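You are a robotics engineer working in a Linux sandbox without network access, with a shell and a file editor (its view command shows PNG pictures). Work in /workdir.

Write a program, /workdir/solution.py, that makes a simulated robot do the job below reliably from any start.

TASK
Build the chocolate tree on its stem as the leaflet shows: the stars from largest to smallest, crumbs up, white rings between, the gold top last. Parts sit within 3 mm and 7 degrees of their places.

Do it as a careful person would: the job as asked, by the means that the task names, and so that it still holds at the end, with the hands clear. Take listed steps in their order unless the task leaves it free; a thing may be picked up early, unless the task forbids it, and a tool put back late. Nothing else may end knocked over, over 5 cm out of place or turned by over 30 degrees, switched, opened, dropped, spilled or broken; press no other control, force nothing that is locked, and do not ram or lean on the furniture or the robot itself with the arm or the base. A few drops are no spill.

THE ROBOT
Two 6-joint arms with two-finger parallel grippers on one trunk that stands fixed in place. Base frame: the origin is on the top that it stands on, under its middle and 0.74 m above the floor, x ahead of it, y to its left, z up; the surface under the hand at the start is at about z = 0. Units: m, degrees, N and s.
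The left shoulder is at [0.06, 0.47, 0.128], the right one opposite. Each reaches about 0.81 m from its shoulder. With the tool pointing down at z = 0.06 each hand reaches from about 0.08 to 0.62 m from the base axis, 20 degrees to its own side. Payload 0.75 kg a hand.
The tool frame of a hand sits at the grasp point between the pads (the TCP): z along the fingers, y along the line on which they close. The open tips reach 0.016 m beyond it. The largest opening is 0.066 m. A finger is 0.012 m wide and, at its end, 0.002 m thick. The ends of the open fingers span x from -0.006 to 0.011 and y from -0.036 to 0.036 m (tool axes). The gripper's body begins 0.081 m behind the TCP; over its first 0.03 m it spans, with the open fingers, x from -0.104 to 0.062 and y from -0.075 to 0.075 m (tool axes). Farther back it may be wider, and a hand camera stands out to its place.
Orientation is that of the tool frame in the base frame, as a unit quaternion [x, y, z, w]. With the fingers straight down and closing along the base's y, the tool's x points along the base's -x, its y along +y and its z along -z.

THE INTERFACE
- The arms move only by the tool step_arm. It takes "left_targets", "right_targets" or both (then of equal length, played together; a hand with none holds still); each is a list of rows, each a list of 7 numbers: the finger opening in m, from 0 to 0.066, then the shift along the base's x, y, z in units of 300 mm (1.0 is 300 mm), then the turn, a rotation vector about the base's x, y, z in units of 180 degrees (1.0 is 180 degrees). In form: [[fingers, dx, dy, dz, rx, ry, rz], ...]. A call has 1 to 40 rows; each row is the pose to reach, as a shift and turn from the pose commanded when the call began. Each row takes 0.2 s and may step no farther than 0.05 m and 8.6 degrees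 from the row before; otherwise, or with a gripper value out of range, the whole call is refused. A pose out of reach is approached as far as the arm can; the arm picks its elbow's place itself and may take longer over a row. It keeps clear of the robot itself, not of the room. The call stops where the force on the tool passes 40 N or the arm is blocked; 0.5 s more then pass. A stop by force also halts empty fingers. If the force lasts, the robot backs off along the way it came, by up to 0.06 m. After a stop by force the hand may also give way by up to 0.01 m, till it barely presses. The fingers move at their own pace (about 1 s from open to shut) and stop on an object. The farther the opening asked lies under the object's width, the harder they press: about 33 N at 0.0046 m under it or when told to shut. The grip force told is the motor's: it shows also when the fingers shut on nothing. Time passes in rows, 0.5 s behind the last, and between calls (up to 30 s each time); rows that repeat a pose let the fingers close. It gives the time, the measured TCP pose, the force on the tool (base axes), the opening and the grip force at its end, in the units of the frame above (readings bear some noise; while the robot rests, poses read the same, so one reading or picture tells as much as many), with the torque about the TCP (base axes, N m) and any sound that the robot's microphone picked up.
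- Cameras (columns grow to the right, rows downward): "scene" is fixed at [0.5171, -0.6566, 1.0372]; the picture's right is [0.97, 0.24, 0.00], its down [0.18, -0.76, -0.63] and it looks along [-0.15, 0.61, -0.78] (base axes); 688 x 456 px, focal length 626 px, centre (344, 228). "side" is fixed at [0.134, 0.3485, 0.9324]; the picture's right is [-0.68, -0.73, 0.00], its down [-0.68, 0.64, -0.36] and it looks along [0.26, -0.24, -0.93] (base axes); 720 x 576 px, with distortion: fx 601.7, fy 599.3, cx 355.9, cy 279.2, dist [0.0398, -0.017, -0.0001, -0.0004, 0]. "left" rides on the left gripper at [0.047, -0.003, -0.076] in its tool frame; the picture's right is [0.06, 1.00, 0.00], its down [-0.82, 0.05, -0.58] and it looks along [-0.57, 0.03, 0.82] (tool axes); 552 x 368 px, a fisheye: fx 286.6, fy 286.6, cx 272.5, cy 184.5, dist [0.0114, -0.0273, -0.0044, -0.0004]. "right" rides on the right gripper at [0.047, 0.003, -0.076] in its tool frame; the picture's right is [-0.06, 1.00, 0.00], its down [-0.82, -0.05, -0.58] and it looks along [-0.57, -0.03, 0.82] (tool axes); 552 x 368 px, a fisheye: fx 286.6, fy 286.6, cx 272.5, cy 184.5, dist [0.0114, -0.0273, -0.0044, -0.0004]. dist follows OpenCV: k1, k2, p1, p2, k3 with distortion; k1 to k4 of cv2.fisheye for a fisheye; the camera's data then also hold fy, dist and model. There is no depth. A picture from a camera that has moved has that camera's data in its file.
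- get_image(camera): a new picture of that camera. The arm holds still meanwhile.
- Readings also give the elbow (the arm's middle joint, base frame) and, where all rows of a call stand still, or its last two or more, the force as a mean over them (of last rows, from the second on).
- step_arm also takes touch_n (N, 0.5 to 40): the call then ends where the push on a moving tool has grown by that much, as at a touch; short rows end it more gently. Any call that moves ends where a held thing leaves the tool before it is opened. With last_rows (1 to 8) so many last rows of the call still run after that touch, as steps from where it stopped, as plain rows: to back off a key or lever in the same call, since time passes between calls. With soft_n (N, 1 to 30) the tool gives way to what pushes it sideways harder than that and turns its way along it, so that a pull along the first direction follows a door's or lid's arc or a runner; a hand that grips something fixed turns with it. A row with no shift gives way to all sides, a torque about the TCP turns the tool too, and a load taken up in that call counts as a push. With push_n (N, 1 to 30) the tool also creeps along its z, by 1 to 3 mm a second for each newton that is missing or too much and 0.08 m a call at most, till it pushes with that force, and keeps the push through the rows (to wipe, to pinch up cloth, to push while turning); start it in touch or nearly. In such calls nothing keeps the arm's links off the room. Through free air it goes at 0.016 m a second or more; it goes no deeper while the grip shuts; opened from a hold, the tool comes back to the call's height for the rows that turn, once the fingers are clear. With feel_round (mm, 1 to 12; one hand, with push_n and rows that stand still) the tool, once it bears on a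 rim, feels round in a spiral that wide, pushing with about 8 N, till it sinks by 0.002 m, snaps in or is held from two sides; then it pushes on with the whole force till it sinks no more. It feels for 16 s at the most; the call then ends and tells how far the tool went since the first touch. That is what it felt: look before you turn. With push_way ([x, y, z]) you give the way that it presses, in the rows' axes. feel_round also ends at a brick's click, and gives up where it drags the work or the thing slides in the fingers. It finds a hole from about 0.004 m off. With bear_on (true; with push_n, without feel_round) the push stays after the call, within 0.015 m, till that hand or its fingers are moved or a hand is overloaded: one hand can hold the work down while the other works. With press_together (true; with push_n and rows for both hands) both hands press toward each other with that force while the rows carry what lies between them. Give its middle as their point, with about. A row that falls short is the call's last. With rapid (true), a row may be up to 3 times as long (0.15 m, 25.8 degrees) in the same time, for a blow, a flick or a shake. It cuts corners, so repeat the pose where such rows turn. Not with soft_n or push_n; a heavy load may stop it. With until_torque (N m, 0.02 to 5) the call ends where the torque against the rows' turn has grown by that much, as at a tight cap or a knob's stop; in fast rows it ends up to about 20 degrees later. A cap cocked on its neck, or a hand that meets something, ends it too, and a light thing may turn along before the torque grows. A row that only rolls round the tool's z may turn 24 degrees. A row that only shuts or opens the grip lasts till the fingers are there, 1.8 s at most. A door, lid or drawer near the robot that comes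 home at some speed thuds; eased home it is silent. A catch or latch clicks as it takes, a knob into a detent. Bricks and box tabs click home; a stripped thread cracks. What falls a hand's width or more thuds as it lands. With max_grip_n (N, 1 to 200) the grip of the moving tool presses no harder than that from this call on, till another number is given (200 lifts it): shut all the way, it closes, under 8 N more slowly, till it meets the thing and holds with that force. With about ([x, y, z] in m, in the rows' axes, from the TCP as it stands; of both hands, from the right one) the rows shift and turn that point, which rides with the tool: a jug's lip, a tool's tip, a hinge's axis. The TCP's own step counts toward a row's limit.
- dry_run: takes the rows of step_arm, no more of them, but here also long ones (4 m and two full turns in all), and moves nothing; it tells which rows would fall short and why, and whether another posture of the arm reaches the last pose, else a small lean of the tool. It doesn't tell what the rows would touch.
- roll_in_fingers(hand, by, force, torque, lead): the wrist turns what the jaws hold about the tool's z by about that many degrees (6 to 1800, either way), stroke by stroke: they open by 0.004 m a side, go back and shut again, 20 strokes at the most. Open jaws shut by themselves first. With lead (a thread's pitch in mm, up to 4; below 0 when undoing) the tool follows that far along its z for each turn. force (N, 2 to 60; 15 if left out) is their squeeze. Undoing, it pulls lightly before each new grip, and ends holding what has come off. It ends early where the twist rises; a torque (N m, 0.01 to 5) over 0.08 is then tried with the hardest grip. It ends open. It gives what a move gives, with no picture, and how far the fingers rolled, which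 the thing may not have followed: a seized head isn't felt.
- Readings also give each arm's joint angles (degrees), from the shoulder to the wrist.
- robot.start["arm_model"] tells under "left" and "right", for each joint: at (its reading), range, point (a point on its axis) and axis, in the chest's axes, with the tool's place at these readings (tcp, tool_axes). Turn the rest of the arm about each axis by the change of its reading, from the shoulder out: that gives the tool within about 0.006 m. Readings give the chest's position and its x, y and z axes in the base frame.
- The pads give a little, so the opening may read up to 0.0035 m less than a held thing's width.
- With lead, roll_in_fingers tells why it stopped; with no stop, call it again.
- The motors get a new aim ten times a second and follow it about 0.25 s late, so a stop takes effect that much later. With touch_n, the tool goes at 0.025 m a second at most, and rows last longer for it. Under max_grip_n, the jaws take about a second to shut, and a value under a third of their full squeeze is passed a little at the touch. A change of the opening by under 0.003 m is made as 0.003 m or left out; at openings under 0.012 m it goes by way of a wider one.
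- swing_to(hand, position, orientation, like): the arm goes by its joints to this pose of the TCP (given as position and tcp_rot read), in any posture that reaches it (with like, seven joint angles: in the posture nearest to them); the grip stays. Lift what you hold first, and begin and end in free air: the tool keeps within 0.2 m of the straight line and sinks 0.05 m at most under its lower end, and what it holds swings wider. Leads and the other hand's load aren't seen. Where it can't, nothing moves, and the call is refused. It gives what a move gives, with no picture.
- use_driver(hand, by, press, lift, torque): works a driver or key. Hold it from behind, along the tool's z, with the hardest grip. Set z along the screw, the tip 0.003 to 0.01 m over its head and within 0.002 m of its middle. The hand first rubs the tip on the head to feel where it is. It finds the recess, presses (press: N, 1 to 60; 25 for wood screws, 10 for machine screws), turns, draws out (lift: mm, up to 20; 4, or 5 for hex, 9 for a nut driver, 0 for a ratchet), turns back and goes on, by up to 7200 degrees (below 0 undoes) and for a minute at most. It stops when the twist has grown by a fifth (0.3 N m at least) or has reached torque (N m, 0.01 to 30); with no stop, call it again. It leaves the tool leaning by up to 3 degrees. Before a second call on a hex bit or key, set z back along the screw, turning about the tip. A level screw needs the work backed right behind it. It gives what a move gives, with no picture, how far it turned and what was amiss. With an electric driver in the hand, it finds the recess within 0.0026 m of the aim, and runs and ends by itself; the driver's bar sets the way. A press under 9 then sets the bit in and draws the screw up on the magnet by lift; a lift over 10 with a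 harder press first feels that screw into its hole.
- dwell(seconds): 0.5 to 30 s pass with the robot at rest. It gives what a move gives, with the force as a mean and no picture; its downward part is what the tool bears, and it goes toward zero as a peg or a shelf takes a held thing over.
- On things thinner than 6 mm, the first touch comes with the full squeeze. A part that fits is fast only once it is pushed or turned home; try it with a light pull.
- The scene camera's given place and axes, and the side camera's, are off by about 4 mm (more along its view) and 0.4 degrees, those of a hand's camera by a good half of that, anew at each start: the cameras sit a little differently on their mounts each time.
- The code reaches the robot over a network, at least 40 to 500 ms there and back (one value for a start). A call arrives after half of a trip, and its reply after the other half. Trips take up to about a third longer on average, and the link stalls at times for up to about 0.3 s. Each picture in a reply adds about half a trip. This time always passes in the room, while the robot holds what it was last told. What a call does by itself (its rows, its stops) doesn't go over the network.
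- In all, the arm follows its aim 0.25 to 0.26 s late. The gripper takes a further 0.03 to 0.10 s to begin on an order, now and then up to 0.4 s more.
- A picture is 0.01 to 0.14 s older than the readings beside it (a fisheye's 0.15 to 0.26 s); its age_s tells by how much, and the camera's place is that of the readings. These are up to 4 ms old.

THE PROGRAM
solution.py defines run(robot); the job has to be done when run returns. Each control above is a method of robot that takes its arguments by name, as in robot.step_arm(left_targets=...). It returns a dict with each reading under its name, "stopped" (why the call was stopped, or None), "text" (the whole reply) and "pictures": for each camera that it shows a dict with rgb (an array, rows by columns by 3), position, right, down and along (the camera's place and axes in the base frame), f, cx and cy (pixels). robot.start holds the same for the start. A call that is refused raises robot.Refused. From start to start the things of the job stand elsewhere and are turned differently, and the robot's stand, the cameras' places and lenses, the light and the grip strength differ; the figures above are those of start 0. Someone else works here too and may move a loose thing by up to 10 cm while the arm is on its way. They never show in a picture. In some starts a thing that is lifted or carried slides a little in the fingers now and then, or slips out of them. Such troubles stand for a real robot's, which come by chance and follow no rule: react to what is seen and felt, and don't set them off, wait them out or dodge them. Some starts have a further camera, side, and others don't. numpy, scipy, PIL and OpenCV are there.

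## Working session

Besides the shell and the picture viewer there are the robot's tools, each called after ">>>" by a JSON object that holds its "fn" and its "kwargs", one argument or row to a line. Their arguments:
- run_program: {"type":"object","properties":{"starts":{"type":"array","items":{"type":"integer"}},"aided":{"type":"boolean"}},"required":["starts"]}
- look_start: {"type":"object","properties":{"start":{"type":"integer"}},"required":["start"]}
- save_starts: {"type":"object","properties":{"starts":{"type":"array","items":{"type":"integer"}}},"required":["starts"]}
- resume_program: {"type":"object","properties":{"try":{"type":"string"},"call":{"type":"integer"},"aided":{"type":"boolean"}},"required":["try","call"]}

Start 0 reads:
time_s: 0.0
left_position: [0.3656, 0.2011, 0.2152]
left_tcp_rot: [0.002, 1.0, 0.006, -0.006]
left_force: [0.0, -0.4, 0.0]
left_torque: [0.0, 0.03, 0.0]
left_gripper_width: 0.0659
left_grip_force: 0.1
left_joint angles: [41.4, 9.9, 0.0, 79.8, 0.0, 91.3, 41.1]
left_elbow: [0.143, 0.3971, 0.4131]
right_position: [0.3304, -0.1226, 0.2153]
right_tcp_rot: [-0.002, 1.0, -0.006, -0.005]
right_force: [-0.5, 1.4, 0.5]
right_torque: [0.02, 0.02, -0.01]
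right_gripper_width: 0.0659
right_grip_force: 0.1
right_joint angles: [52.1, 16.8, 0.0, 69.9, 0.0, 94.2, 51.8]
right_elbow: [0.148, -0.3572, 0.398]
chest position: [0.0001, -0.0001, 0.1279]
chest axes: [[1.0, -0.0002, 0.0], [0.0002, 1.0, 0.0], [0.0, 0.0, 1.0]]
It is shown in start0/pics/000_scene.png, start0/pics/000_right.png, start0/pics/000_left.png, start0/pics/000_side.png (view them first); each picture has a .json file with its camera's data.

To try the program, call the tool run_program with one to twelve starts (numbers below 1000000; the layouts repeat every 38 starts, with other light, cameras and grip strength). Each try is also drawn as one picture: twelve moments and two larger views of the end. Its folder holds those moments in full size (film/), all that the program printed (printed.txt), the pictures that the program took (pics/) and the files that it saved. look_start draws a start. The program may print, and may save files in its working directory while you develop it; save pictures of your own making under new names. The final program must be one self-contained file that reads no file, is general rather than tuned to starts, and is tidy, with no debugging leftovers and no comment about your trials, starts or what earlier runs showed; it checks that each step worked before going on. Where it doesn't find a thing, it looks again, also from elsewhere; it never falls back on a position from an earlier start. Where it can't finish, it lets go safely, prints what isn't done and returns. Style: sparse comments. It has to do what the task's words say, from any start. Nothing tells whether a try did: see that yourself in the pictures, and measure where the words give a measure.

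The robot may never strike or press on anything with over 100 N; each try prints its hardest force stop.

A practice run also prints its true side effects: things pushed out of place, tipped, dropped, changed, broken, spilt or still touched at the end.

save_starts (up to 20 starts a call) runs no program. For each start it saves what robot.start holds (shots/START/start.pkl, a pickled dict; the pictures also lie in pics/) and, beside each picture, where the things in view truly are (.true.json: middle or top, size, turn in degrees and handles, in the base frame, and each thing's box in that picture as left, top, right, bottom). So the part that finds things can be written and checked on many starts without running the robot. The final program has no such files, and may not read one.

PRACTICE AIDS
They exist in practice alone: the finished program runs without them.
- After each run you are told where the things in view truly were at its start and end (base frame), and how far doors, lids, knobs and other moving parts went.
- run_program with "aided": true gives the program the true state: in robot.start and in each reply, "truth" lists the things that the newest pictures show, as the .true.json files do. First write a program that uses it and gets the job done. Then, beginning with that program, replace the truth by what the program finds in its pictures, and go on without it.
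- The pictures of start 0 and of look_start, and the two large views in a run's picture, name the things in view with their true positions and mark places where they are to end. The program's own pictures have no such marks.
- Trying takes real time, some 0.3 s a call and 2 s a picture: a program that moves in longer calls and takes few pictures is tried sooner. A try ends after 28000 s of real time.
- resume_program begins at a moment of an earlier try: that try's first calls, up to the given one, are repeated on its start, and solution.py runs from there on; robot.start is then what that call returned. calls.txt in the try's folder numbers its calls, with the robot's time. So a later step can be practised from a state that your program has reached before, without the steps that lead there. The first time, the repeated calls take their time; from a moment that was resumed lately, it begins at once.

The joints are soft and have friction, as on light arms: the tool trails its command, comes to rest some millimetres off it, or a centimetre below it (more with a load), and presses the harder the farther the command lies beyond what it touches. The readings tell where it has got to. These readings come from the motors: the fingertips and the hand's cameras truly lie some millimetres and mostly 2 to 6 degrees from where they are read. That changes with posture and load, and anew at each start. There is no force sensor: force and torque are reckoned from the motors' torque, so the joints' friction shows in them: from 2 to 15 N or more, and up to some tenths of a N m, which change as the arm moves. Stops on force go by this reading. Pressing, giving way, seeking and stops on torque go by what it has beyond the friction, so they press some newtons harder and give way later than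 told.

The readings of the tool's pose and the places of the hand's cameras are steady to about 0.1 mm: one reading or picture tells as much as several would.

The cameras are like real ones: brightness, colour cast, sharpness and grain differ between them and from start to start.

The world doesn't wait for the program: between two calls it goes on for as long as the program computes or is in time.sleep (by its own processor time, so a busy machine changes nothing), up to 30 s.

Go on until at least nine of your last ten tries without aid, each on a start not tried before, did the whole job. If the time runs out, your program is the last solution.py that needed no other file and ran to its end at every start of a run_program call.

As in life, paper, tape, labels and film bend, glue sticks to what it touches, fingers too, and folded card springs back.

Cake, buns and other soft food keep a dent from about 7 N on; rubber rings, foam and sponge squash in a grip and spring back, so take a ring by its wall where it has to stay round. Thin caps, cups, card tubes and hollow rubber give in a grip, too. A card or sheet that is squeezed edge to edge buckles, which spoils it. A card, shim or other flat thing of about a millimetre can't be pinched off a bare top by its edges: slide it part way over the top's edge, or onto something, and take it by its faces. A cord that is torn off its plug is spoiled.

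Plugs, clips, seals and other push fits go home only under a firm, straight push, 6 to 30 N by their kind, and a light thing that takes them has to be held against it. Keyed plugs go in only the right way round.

```bash
cd /workdir; ls -laR . | head -50; cat start0/pics/*.json | head -150; nproc; free -g; python3 -V
```

```text
.:
total 16
drwxr-xr-x  4 agent agent 4096 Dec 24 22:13 .
drwxr-xr-x 22 root  root  4096 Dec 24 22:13 ..
drwxr-xr-x  2 agent agent 4096 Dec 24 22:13 pics
drwxr-xr-x  3 agent agent 4096 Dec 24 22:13 start0

./pics:
total 8
drwxr-xr-x 2 agent agent 4096 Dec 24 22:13 .
drwxr-xr-x 4 agent agent 4096 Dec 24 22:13 ..

./start0:
total 12
drwxr-xr-x 3 agent agent 4096 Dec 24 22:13 .
drwxr-xr-x 4 agent agent 4096 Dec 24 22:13 ..
drwxr-xr-x 2 agent agent 4096 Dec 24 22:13 pics

./start0/pics:
total 1472
drwxr-xr-x 2 agent agent   4096 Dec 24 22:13 .
drwxr-xr-x 3 agent agent   4096 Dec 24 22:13 ..
-rw-r--r-- 1 agent agent    275 Jan  1  1970 000_left.json
-rw-r--r-- 1 agent agent 328163 Jan  1  1970 000_left.png
-rw-r--r-- 1 agent agent    279 Jan  1  1970 000_right.json
-rw-r--r-- 1 agent agent 238639 Jan  1  1970 000_right.png
-rw-r--r-- 1 agent agent    197 Jan  1  1970 000_scene.json
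-rw-r--r-- 1 agent agent 388301 Jan  1  1970 000_scene.png
-rw-r--r-- 1 agent agent    277 Jan  1  1970 000_side.json
-rw-r--r-- 1 agent agent 518931 Jan  1  1970 000_side.png
{"position": [0.3194, 0.1965, 0.291], "right": [-0.0571, 0.9983, 0.0119], "down": [0.8236, 0.0404, 0.5658], "along": [0.5644, 0.0421, -0.8245], "f": 286.6, "cx": 272.5, "cy": 184.5, "fy": 286.6, "dist": [0.0114, -0.0273, -0.0044, -0.0004], "model": "fisheye", "age_s": 0.213}{"position": [0.2838, -0.1195, 0.2909], "right": [0.0546, 0.9984, -0.0129], "down": [0.8223, -0.0376, 0.5678], "along": [0.5664, -0.0415, -0.8231], "f": 286.6, "cx": 272.5, "cy": 184.5, "fy": 286.6, "dist": [0.0114, -0.0273, -0.0044, -0.0004], "model": "fisheye", "age_s": 0.179}{"position": [0.5171, -0.6566, 1.0372], "right": [0.9718, 0.236, 0.0], "down": [0.1837, -0.7563, -0.6279], "along": [-0.1482, 0.6101, -0.7783], "f": 626.4, "cx": 344.0, "cy": 228.0, "age_s": 0.022}{"position": [0.134, 0.3485, 0.9324], "right": [-0.6816, -0.7317, 0.0], "down": [-0.6839, 0.6371, -0.3555], "along": [0.2602, -0.2423, -0.9347], "f": 601.7, "cx": 355.9, "cy": 279.2, "fy": 599.3, "dist": [0.0398, -0.017, -0.0001, -0.0004, 0], "model": "radial", "age_s": 0.038}2
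               total        used        free      shared  buff/cache   available
Mem:               3           0           3           0           0           3
Swap:              0           0           0
Python 3.13.15
```

View /workdir/start0/pics/000_scene.png

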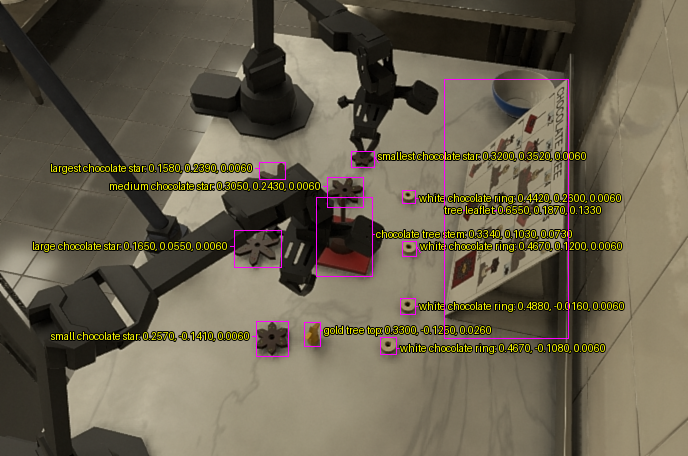

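View /workdir/start0/pics/000_right.png

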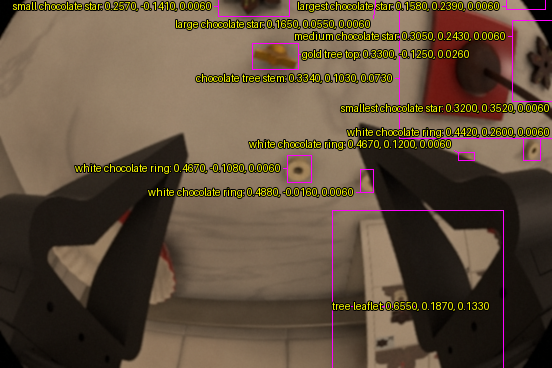

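View /workdir/start0/pics/000_left.png

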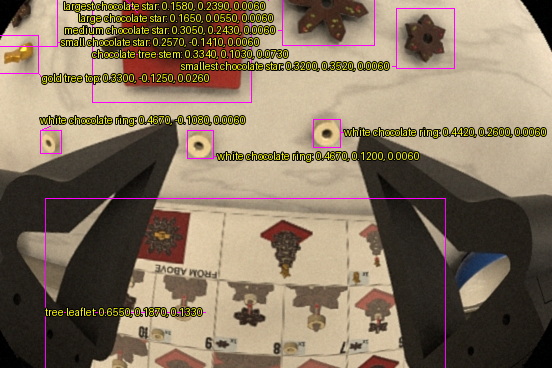

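View /workdir/start0/pics/000_side.png

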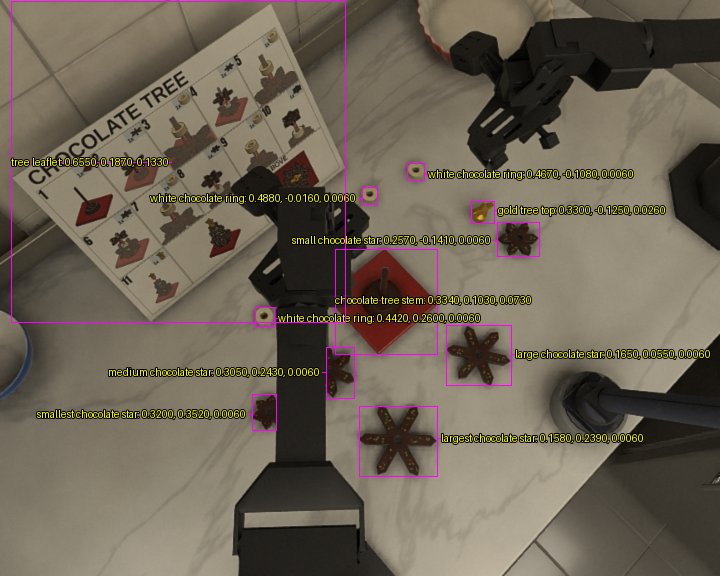

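>>> {"fn": "save_starts", "kwargs": {
  "starts": [0,1,2,3,4,5,6,7,8,9,10,11,12,13,14,15,16,17,18,19]
}}

```text
shots/0: start.pkl, pics/000_scene.true.json, pics/000_right.true.json, pics/000_left.true.json, pics/000_side.true.json
shots/1: start.pkl, pics/000_scene.true.json, pics/000_right.true.json, pics/000_left.true.json, pics/000_side.true.json
shots/2: start.pkl, pics/000_scene.true.json, pics/000_right.true.json, pics/000_left.true.json, pics/000_side.true.json
shots/3: start.pkl, pics/000_scene.true.json, pics/000_right.true.json, pics/000_left.true.json, pics/000_side.true.json
shots/4: start.pkl, pics/000_scene.true.json, pics/000_right.true.json, pics/000_left.true.json, pics/000_side.true.json
shots/5: start.pkl, pics/000_scene.true.json, pics/000_right.true.json, pics/000_left.true.json, pics/000_side.true.json
shots/6: start.pkl, pics/000_scene.true.json, pics/000_right.true.json, pics/000_left.true.json, pics/000_side.true.json
shots/7: start.pkl, pics/000_scene.true.json, pics/000_right.true.json, pics/000_left.true.json, pics/000_side.true.json
shots/8: start.pkl, pics/000_scene.true.json, pics/000_right.true.json, pics/000_left.true.json, pics/000_side.true.json
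shots/9: start.pkl, pics/000_scene.true.json, pics/000_right.true.json, pics/000_left.true.json, pics/000_side.true.json
shots/10: start.pkl, pics/000_scene.true.json, pics/000_right.true.json, pics/000_left.true.json, pics/000_side.true.json
shots/11: start.pkl, pics/000_scene.true.json, pics/000_right.true.json, pics/000_left.true.json, pics/000_side.true.json
shots/12: start.pkl, pics/000_scene.true.json, pics/000_right.true.json, pics/000_left.true.json, pics/000_side.true.json
shots/13: start.pkl, pics/000_scene.true.json, pics/000_right.true.json, pics/000_left.true.json, pics/000_side.true.json
shots/14: start.pkl, pics/000_scene.true.json, pics/000_right.true.json, pics/000_left.true.json, pics/000_side.true.json
shots/15: start.pkl, pics/000_scene.true.json, pics/000_right.true.json, pics/000_left.true.json, pics/000_side.true.json
shots/16: start.pkl, pics/000_scene.true.json, pics/000_right.true.json, pics/000_left.true.json, pics/000_side.true.json
shots/17: start.pkl, pics/000_scene.true.json, pics/000_right.true.json, pics/000_left.true.json, pics/000_side.true.json
shots/18: start.pkl, pics/000_scene.true.json, pics/000_right.true.json, pics/000_left.true.json, pics/000_side.true.json
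shots/19: start.pkl, pics/000_scene.true.json, pics/000_right.true.json, pics/000_left.true.json, pics/000_side.true.json
```

>>> {"fn": "look_start", "kwargs": {
  "start": 1
}}

```text
time_s: 0.0
left_position: [0.314, 0.2764, 0.3259]
left_tcp_rot: [0.002, 1.0, 0.005, -0.004]
left_force: [0.0, 0.8, -0.1]
left_torque: [-0.01, 0.07, 0.0]
left_gripper_width: 0.0661
left_grip_force: 0.1
left_joint angles: [37.4, -4.3, 0.0, 76.0, -0.1, 109.1, 37.1]
left_elbow: [0.09, 0.447, 0.432]
right_position: [0.3455, -0.0712, 0.2143]
right_tcp_rot: [-0.002, 1.0, -0.006, -0.005]
right_force: [1.1, 0.9, -0.7]
right_torque: [-0.03, -0.01, 0.0]
right_gripper_width: 0.0661
right_grip_force: 0.0
right_joint angles: [54.4, 29.2, 0.0, 50.6, 0.1, 101.1, 54.1]
right_elbow: [0.175, -0.3089, 0.361]
chest position: [0.0003, 0.0, 0.128]
chest axes: [[1.0, -0.0002, 0.0], [0.0002, 1.0, 0.0], [0.0, 0.0, 1.0]]
pictures: runs/002_start1/pics/000_scene.png, runs/002_start1/pics/000_right.png, runs/002_start1/pics/000_left.png, runs/002_start1/pics/000_side.png
```

```bash
cd /workdir; ls shots/0 shots/0/pics; cat shots/0/pics/000_side.true.json; echo; python3 -c "
import pickle
d=pickle.load(open('shots/0/start.pkl','rb'))
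for k,v in d.items():
    if k=='pictures':
        for c,p in v.items(): print(c,{a:(b if a!='rgb' else b.shape) for a,b in p.items()})
    else: print(k,repr(v))
"; pip list 2>/dev/null
```

```text
shots/0:
pics
start.pkl

shots/0/pics:
000_left.json
000_left.png
000_left.true.json
000_right.json
000_right.png
000_right.true.json
000_scene.json
000_scene.png
000_scene.true.json
000_side.json
000_side.png
000_side.true.json
{"time_s": 0.0, "things": [{"name": "chocolate tree stem", "centre": [0.334, 0.103, 0.073], "size": [0.13, 0.13, 0.146], "yaw": -92.0, "tilt": 0, "foot_top_z": [0.0, 0.146], "box": [335, 249, 437, 354]}, {"name": "largest chocolate star", "centre": [0.158, 0.239, 0.006], "size": [0.116, 0.1, 0.011], "yaw": -74.0, "tilt": 0, "foot_top_z": [0.0, 0.011], "box": [359, 406, 437, 476]}, {"name": "white chocolate ring", "centre": [0.467, 0.12, 0.006], "size": [0.028, 0.028, 0.012], "yaw": -78.0, "tilt": 0, "foot_top_z": [0.0, 0.012]}, {"name": "large chocolate star", "centre": [0.165, 0.055, 0.006], "size": [0.1, 0.087, 0.011], "yaw": 155.0, "tilt": 0, "foot_top_z": [0.0, 0.011], "box": [446, 325, 511, 385]}, {"name": "white chocolate ring", "centre": [0.488, -0.016, 0.006], "size": [0.028, 0.028, 0.012], "yaw": -180.0, "tilt": 0, "foot_top_z": [0.0, 0.012], "box": [362, 187, 377, 204]}, {"name": "medium chocolate star", "centre": [0.305, 0.243, 0.006], "size": [0.084, 0.073, 0.011], "yaw": -95.0, "tilt": 0, "foot_top_z": [0.0, 0.011], "box": [326, 347, 354, 398]}, {"name": "white chocolate ring", "centre": [0.442, 0.26, 0.006], "size": [0.028, 0.028, 0.012], "yaw": -66.0, "tilt": 0, "foot_top_z": [0.0, 0.012], "box": [255, 307, 274, 326]}, {"name": "small chocolate star", "centre": [0.257, -0.141, 0.006], "size": [0.068, 0.059, 0.011], "yaw": -74.0, "tilt":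 0, "foot_top_z": [0.0, 0.011], "box": [497, 222, 539, 256]}, {"name": "white chocolate ring", "centre": [0.467, -0.108, 0.006], "size": [0.028, 0.028, 0.012], "yaw": -70.0, "tilt": 0, "foot_top_z": [0.0, 0.012], "box": [407, 163, 424, 180]}, {"name": "smallest chocolate star", "centre": [0.32, 0.352, 0.006], "size": [0.054, 0.047, 0.011], "yaw": -52.0, "tilt": 0, "foot_top_z": [0.0, 0.011], "box": [252, 394, 276, 430]}, {"name": "gold tree top", "centre": [0.33, -0.125, 0.026], "size": [0.04, 0.022, 0.051], "yaw": -111.0, "tilt": 0, "foot_top_z": [0.0, 0.051], "box": [471, 201, 494, 223]}, {"name": "tree leaflet", "centre": [0.655, 0.187, 0.133], "size": [0.42, 0.193, 0.265], "yaw": -90.0, "tilt": 0, "foot_top_z": [0.0, 0.265], "box": [11, 1, 345, 322]}]}
stopped None
text 'time_s: 0.0\nleft_position: [0.3656, 0.2011, 0.2152]\nleft_tcp_rot: [0.002, 1.0, 0.006, -0.006]\nleft_force: [0.0, -0.4, 0.0]\nleft_torque: [0.0, 0.03, 0.0]\nleft_gripper_width: 0.0659\nleft_grip_force: 0.1\nleft_joint angles: [41.4, 9.9, 0.0, 79.8, 0.0, 91.3, 41.1]\nleft_elbow: [0.143, 0.3971, 0.4131]\nright_position: [0.3304, -0.1226, 0.2153]\nright_tcp_rot: [-0.002, 1.0, -0.006, -0.005]\nright_force: [-0.5, 1.4, 0.5]\nright_torque: [0.02, 0.02, -0.01]\nright_gripper_width: 0.0659\nright_grip_force: 0.1\nright_joint angles: [52.1, 16.8, 0.0, 69.9, 0.0, 94.2, 51.8]\nright_elbow: [0.148, -0.3572, 0.398]\nchest position: [0.0001, -0.0001, 0.1279]\nchest axes: [[1.0, -0.0002, 0.0], [0.0002, 1.0, 0.0], [0.0, 0.0, 1.0]]'
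time_s 0.0
left_position [0.3656, 0.2011, 0.2152]
left_tcp_rot [0.002, 1.0, 0.006, -0.006]
left_force [0.0, -0.4, 0.0]
left_torque [0.0, 0.03, 0.0]
left_gripper_width 0.0659
left_grip_force 0.1
left_joint angles [41.4, 9.9, 0.0, 79.8, 0.0, 91.3, 41.1]
left_elbow [0.143, 0.3971, 0.4131]
right_position [0.3304, -0.1226, 0.2153]
right_tcp_rot [-0.002, 1.0, -0.006, -0.005]
right_force [-0.5, 1.4, 0.5]
right_torque [0.02, 0.02, -0.01]
right_gripper_width 0.0659
right_grip_force 0.1
right_joint angles [52.1, 16.8, 0.0, 69.9, 0.0, 94.2, 51.8]
right_elbow [0.148, -0.3572, 0.398]
chest position [0.0001, -0.0001, 0.1279]
chest axes [[1.0, -0.0002, 0.0], [0.0002, 1.0, 0.0], [0.0, 0.0, 1.0]]
scene {'position': array([ 0.5171, -0.6566,  1.0372]), 'right': array([0.9718, 0.236 , 0.    ]), 'down': array([ 0.1837, -0.7563, -0.6279]), 'along': array([-0.1482,  0.6101, -0.7783]), 'f': 626.4, 'cx': 344.0, 'cy': 228.0, 'age_s': 0.022, 'rgb': (456, 688, 3)}
right {'position': array([ 0.2838, -0.1195,  0.2909]), 'right': array([ 0.0546,  0.9984, -0.0129]), 'down': array([ 0.8223, -0.0376,  0.5678]), 'along': array([ 0.5664, -0.0415, -0.8231]), 'f': 286.6, 'cx': 272.5, 'cy': 184.5, 'fy': 286.6, 'dist': array([ 0.0114, -0.0273, -0.0044, -0.0004]), 'model': 'fisheye', 'age_s': 0.179, 'rgb': (368, 552, 3)}
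left {'position': array([0.3194, 0.1965, 0.291 ]), 'right': array([-0.0571,  0.9983,  0.0119]), 'down': array([0.8236, 0.0404, 0.5658]), 'along': array([ 0.5644,  0.0421, -0.8245]), 'f': 286.6, 'cx': 272.5, 'cy': 184.5, 'fy': 286.6, 'dist': array([ 0.0114, -0.0273, -0.0044, -0.0004]), 'model': 'fisheye', 'age_s': 0.213, 'rgb': (368, 552, 3)}
side {'position': array([0.134 , 0.3485, 0.9324]), 'right': array([-0.6816, -0.7317,  0.    ]), 'down': array([-0.6839,  0.6371, -0.3555]), 'along': array([ 0.2602, -0.2423, -0.9347]), 'f': 601.7, 'cx': 355.9, 'cy': 279.2, 'fy': 599.3, 'dist': array([ 0.0398, -0.017 , -0.0001, -0.0004,  0.    ]), 'model': 'radial', 'age_s': 0.038, 'rgb': (576, 720, 3)}
arm_model {'left': {'at': [41.36, 9.95, 0.0, 79.75, -0.01, 91.3, 41.12], 'range': [[-175.0, 175.0], [-104.0, 70.0], [0.0, 0.0], [2.0, 178.0], [-175.0, 175.0], [-105.0, 126.0], [-175.0, 175.0]], 'point': [[0.06, 0.47, -0.048], [0.06, 0.47, 0.0], [0.06, 0.47, 0.0], [0.1429, 0.397, 0.2852], [0.293, 0.2648, 0.2863], [0.3681, 0.1988, 0.2868], [0.3668, 0.2, 0.1821]], 'axis': [[0.0, 0.0, -1.0], [0.6608, 0.7506, 0.0], [0.0, 0.0, 0.0], [0.6608, 0.7506, 0.0], [-0.7506, 0.6608, -0.0053], [0.6608, 0.7506, 0.0002], [0.0129, -0.0116, 0.9999]], 'slides': [False, False, False, False, False, False, False], 'tcp': [0.3656, 0.2011, 0.0871], 'tool_axes': [[-0.9999, 0.0033, 0.0121], [0.0034, 0.9999, 0.0116], [-0.0121, 0.0116, -0.9999]]}, 'right': {'at': [52.09, 16.83, 0.0, 69.89, 0.04, 94.19, 51.79], 'range': [[-175.0, 175.0], [-104.0, 70.0], [0.0, 0.0], [2.0, 178.0], [-175.0, 175.0], [-105.0, 126.0], [-175.0, 175.0]], 'point': [[0.06, -0.47, -0.048], [0.06, -0.47, 0.0], [0.06, -0.47, 0.0], [0.1484, -0.3565, 0.2699], [0.2711, -0.199, 0.2814], [0.3324, -0.1202, 0.2871], [0.3313, -0.1215, 0.1823]], 'axis': [[0.0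, 0.0, 1.0], [-0.7889, 0.6145, 0.0], [0.0, 0.0, 0.0], [-0.7889, 0.6145, 0.0], [0.6135, 0.7877, 0.0571], [-0.789, 0.6144, 0.0008], [-0.0105, -0.0122, -0.9999]], 'slides': [False, False, False, False, False, False, False], 'tcp': [0.3304, -0.1226, 0.0874], 'tool_axes': [[-0.9999, -0.0044, 0.0097], [-0.0045, 0.9999, -0.0122], [-0.0097, -0.0122, -0.9999]]}}
```

>>> {"fn": "save_starts", "kwargs": {
  "starts": [20,21,22,23,24,25,26,27,28,29,30,31,32,33,34,35,36,37]
}}

```text
shots/20: start.pkl, pics/000_scene.true.json, pics/000_right.true.json, pics/000_left.true.json, pics/000_side.true.json
shots/21: start.pkl, pics/000_scene.true.json, pics/000_right.true.json, pics/000_left.true.json, pics/000_side.true.json
shots/22: start.pkl, pics/000_scene.true.json, pics/000_right.true.json, pics/000_left.true.json, pics/000_side.true.json
shots/23: start.pkl, pics/000_scene.true.json, pics/000_right.true.json, pics/000_left.true.json, pics/000_side.true.json
shots/24: start.pkl, pics/000_scene.true.json, pics/000_right.true.json, pics/000_left.true.json, pics/000_side.true.json
shots/25: start.pkl, pics/000_scene.true.json, pics/000_right.true.json, pics/000_left.true.json, pics/000_side.true.json
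shots/26: start.pkl, pics/000_scene.true.json, pics/000_right.true.json, pics/000_left.true.json, pics/000_side.true.json
shots/27: start.pkl, pics/000_scene.true.json, pics/000_right.true.json, pics/000_left.true.json, pics/000_side.true.json
shots/28: start.pkl, pics/000_scene.true.json, pics/000_right.true.json, pics/000_left.true.json, pics/000_side.true.json
shots/29: start.pkl, pics/000_scene.true.json, pics/000_right.true.json, pics/000_left.true.json, pics/000_side.true.json
shots/30: start.pkl, pics/000_scene.true.json, pics/000_right.true.json, pics/000_left.true.json, pics/000_side.true.json
shots/31: start.pkl, pics/000_scene.true.json, pics/000_right.true.json, pics/000_left.true.json, pics/000_side.true.json
shots/32: start.pkl, pics/000_scene.true.json, pics/000_right.true.json, pics/000_left.true.json, pics/000_side.true.json
shots/33: start.pkl, pics/000_scene.true.json, pics/000_right.true.json, pics/000_left.true.json, pics/000_side.true.json
shots/34: start.pkl, pics/000_scene.true.json, pics/000_right.true.json, pics/000_left.true.json, pics/000_side.true.json
shots/35: start.pkl, pics/000_scene.true.json, pics/000_right.true.json, pics/000_left.true.json, pics/000_side.true.json
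shots/36: start.pkl, pics/000_scene.true.json, pics/000_right.true.json, pics/000_left.true.json, pics/000_side.true.json
shots/37: start.pkl, pics/000_scene.true.json, pics/000_right.true.json, pics/000_left.true.json, pics/000_side.true.json
```

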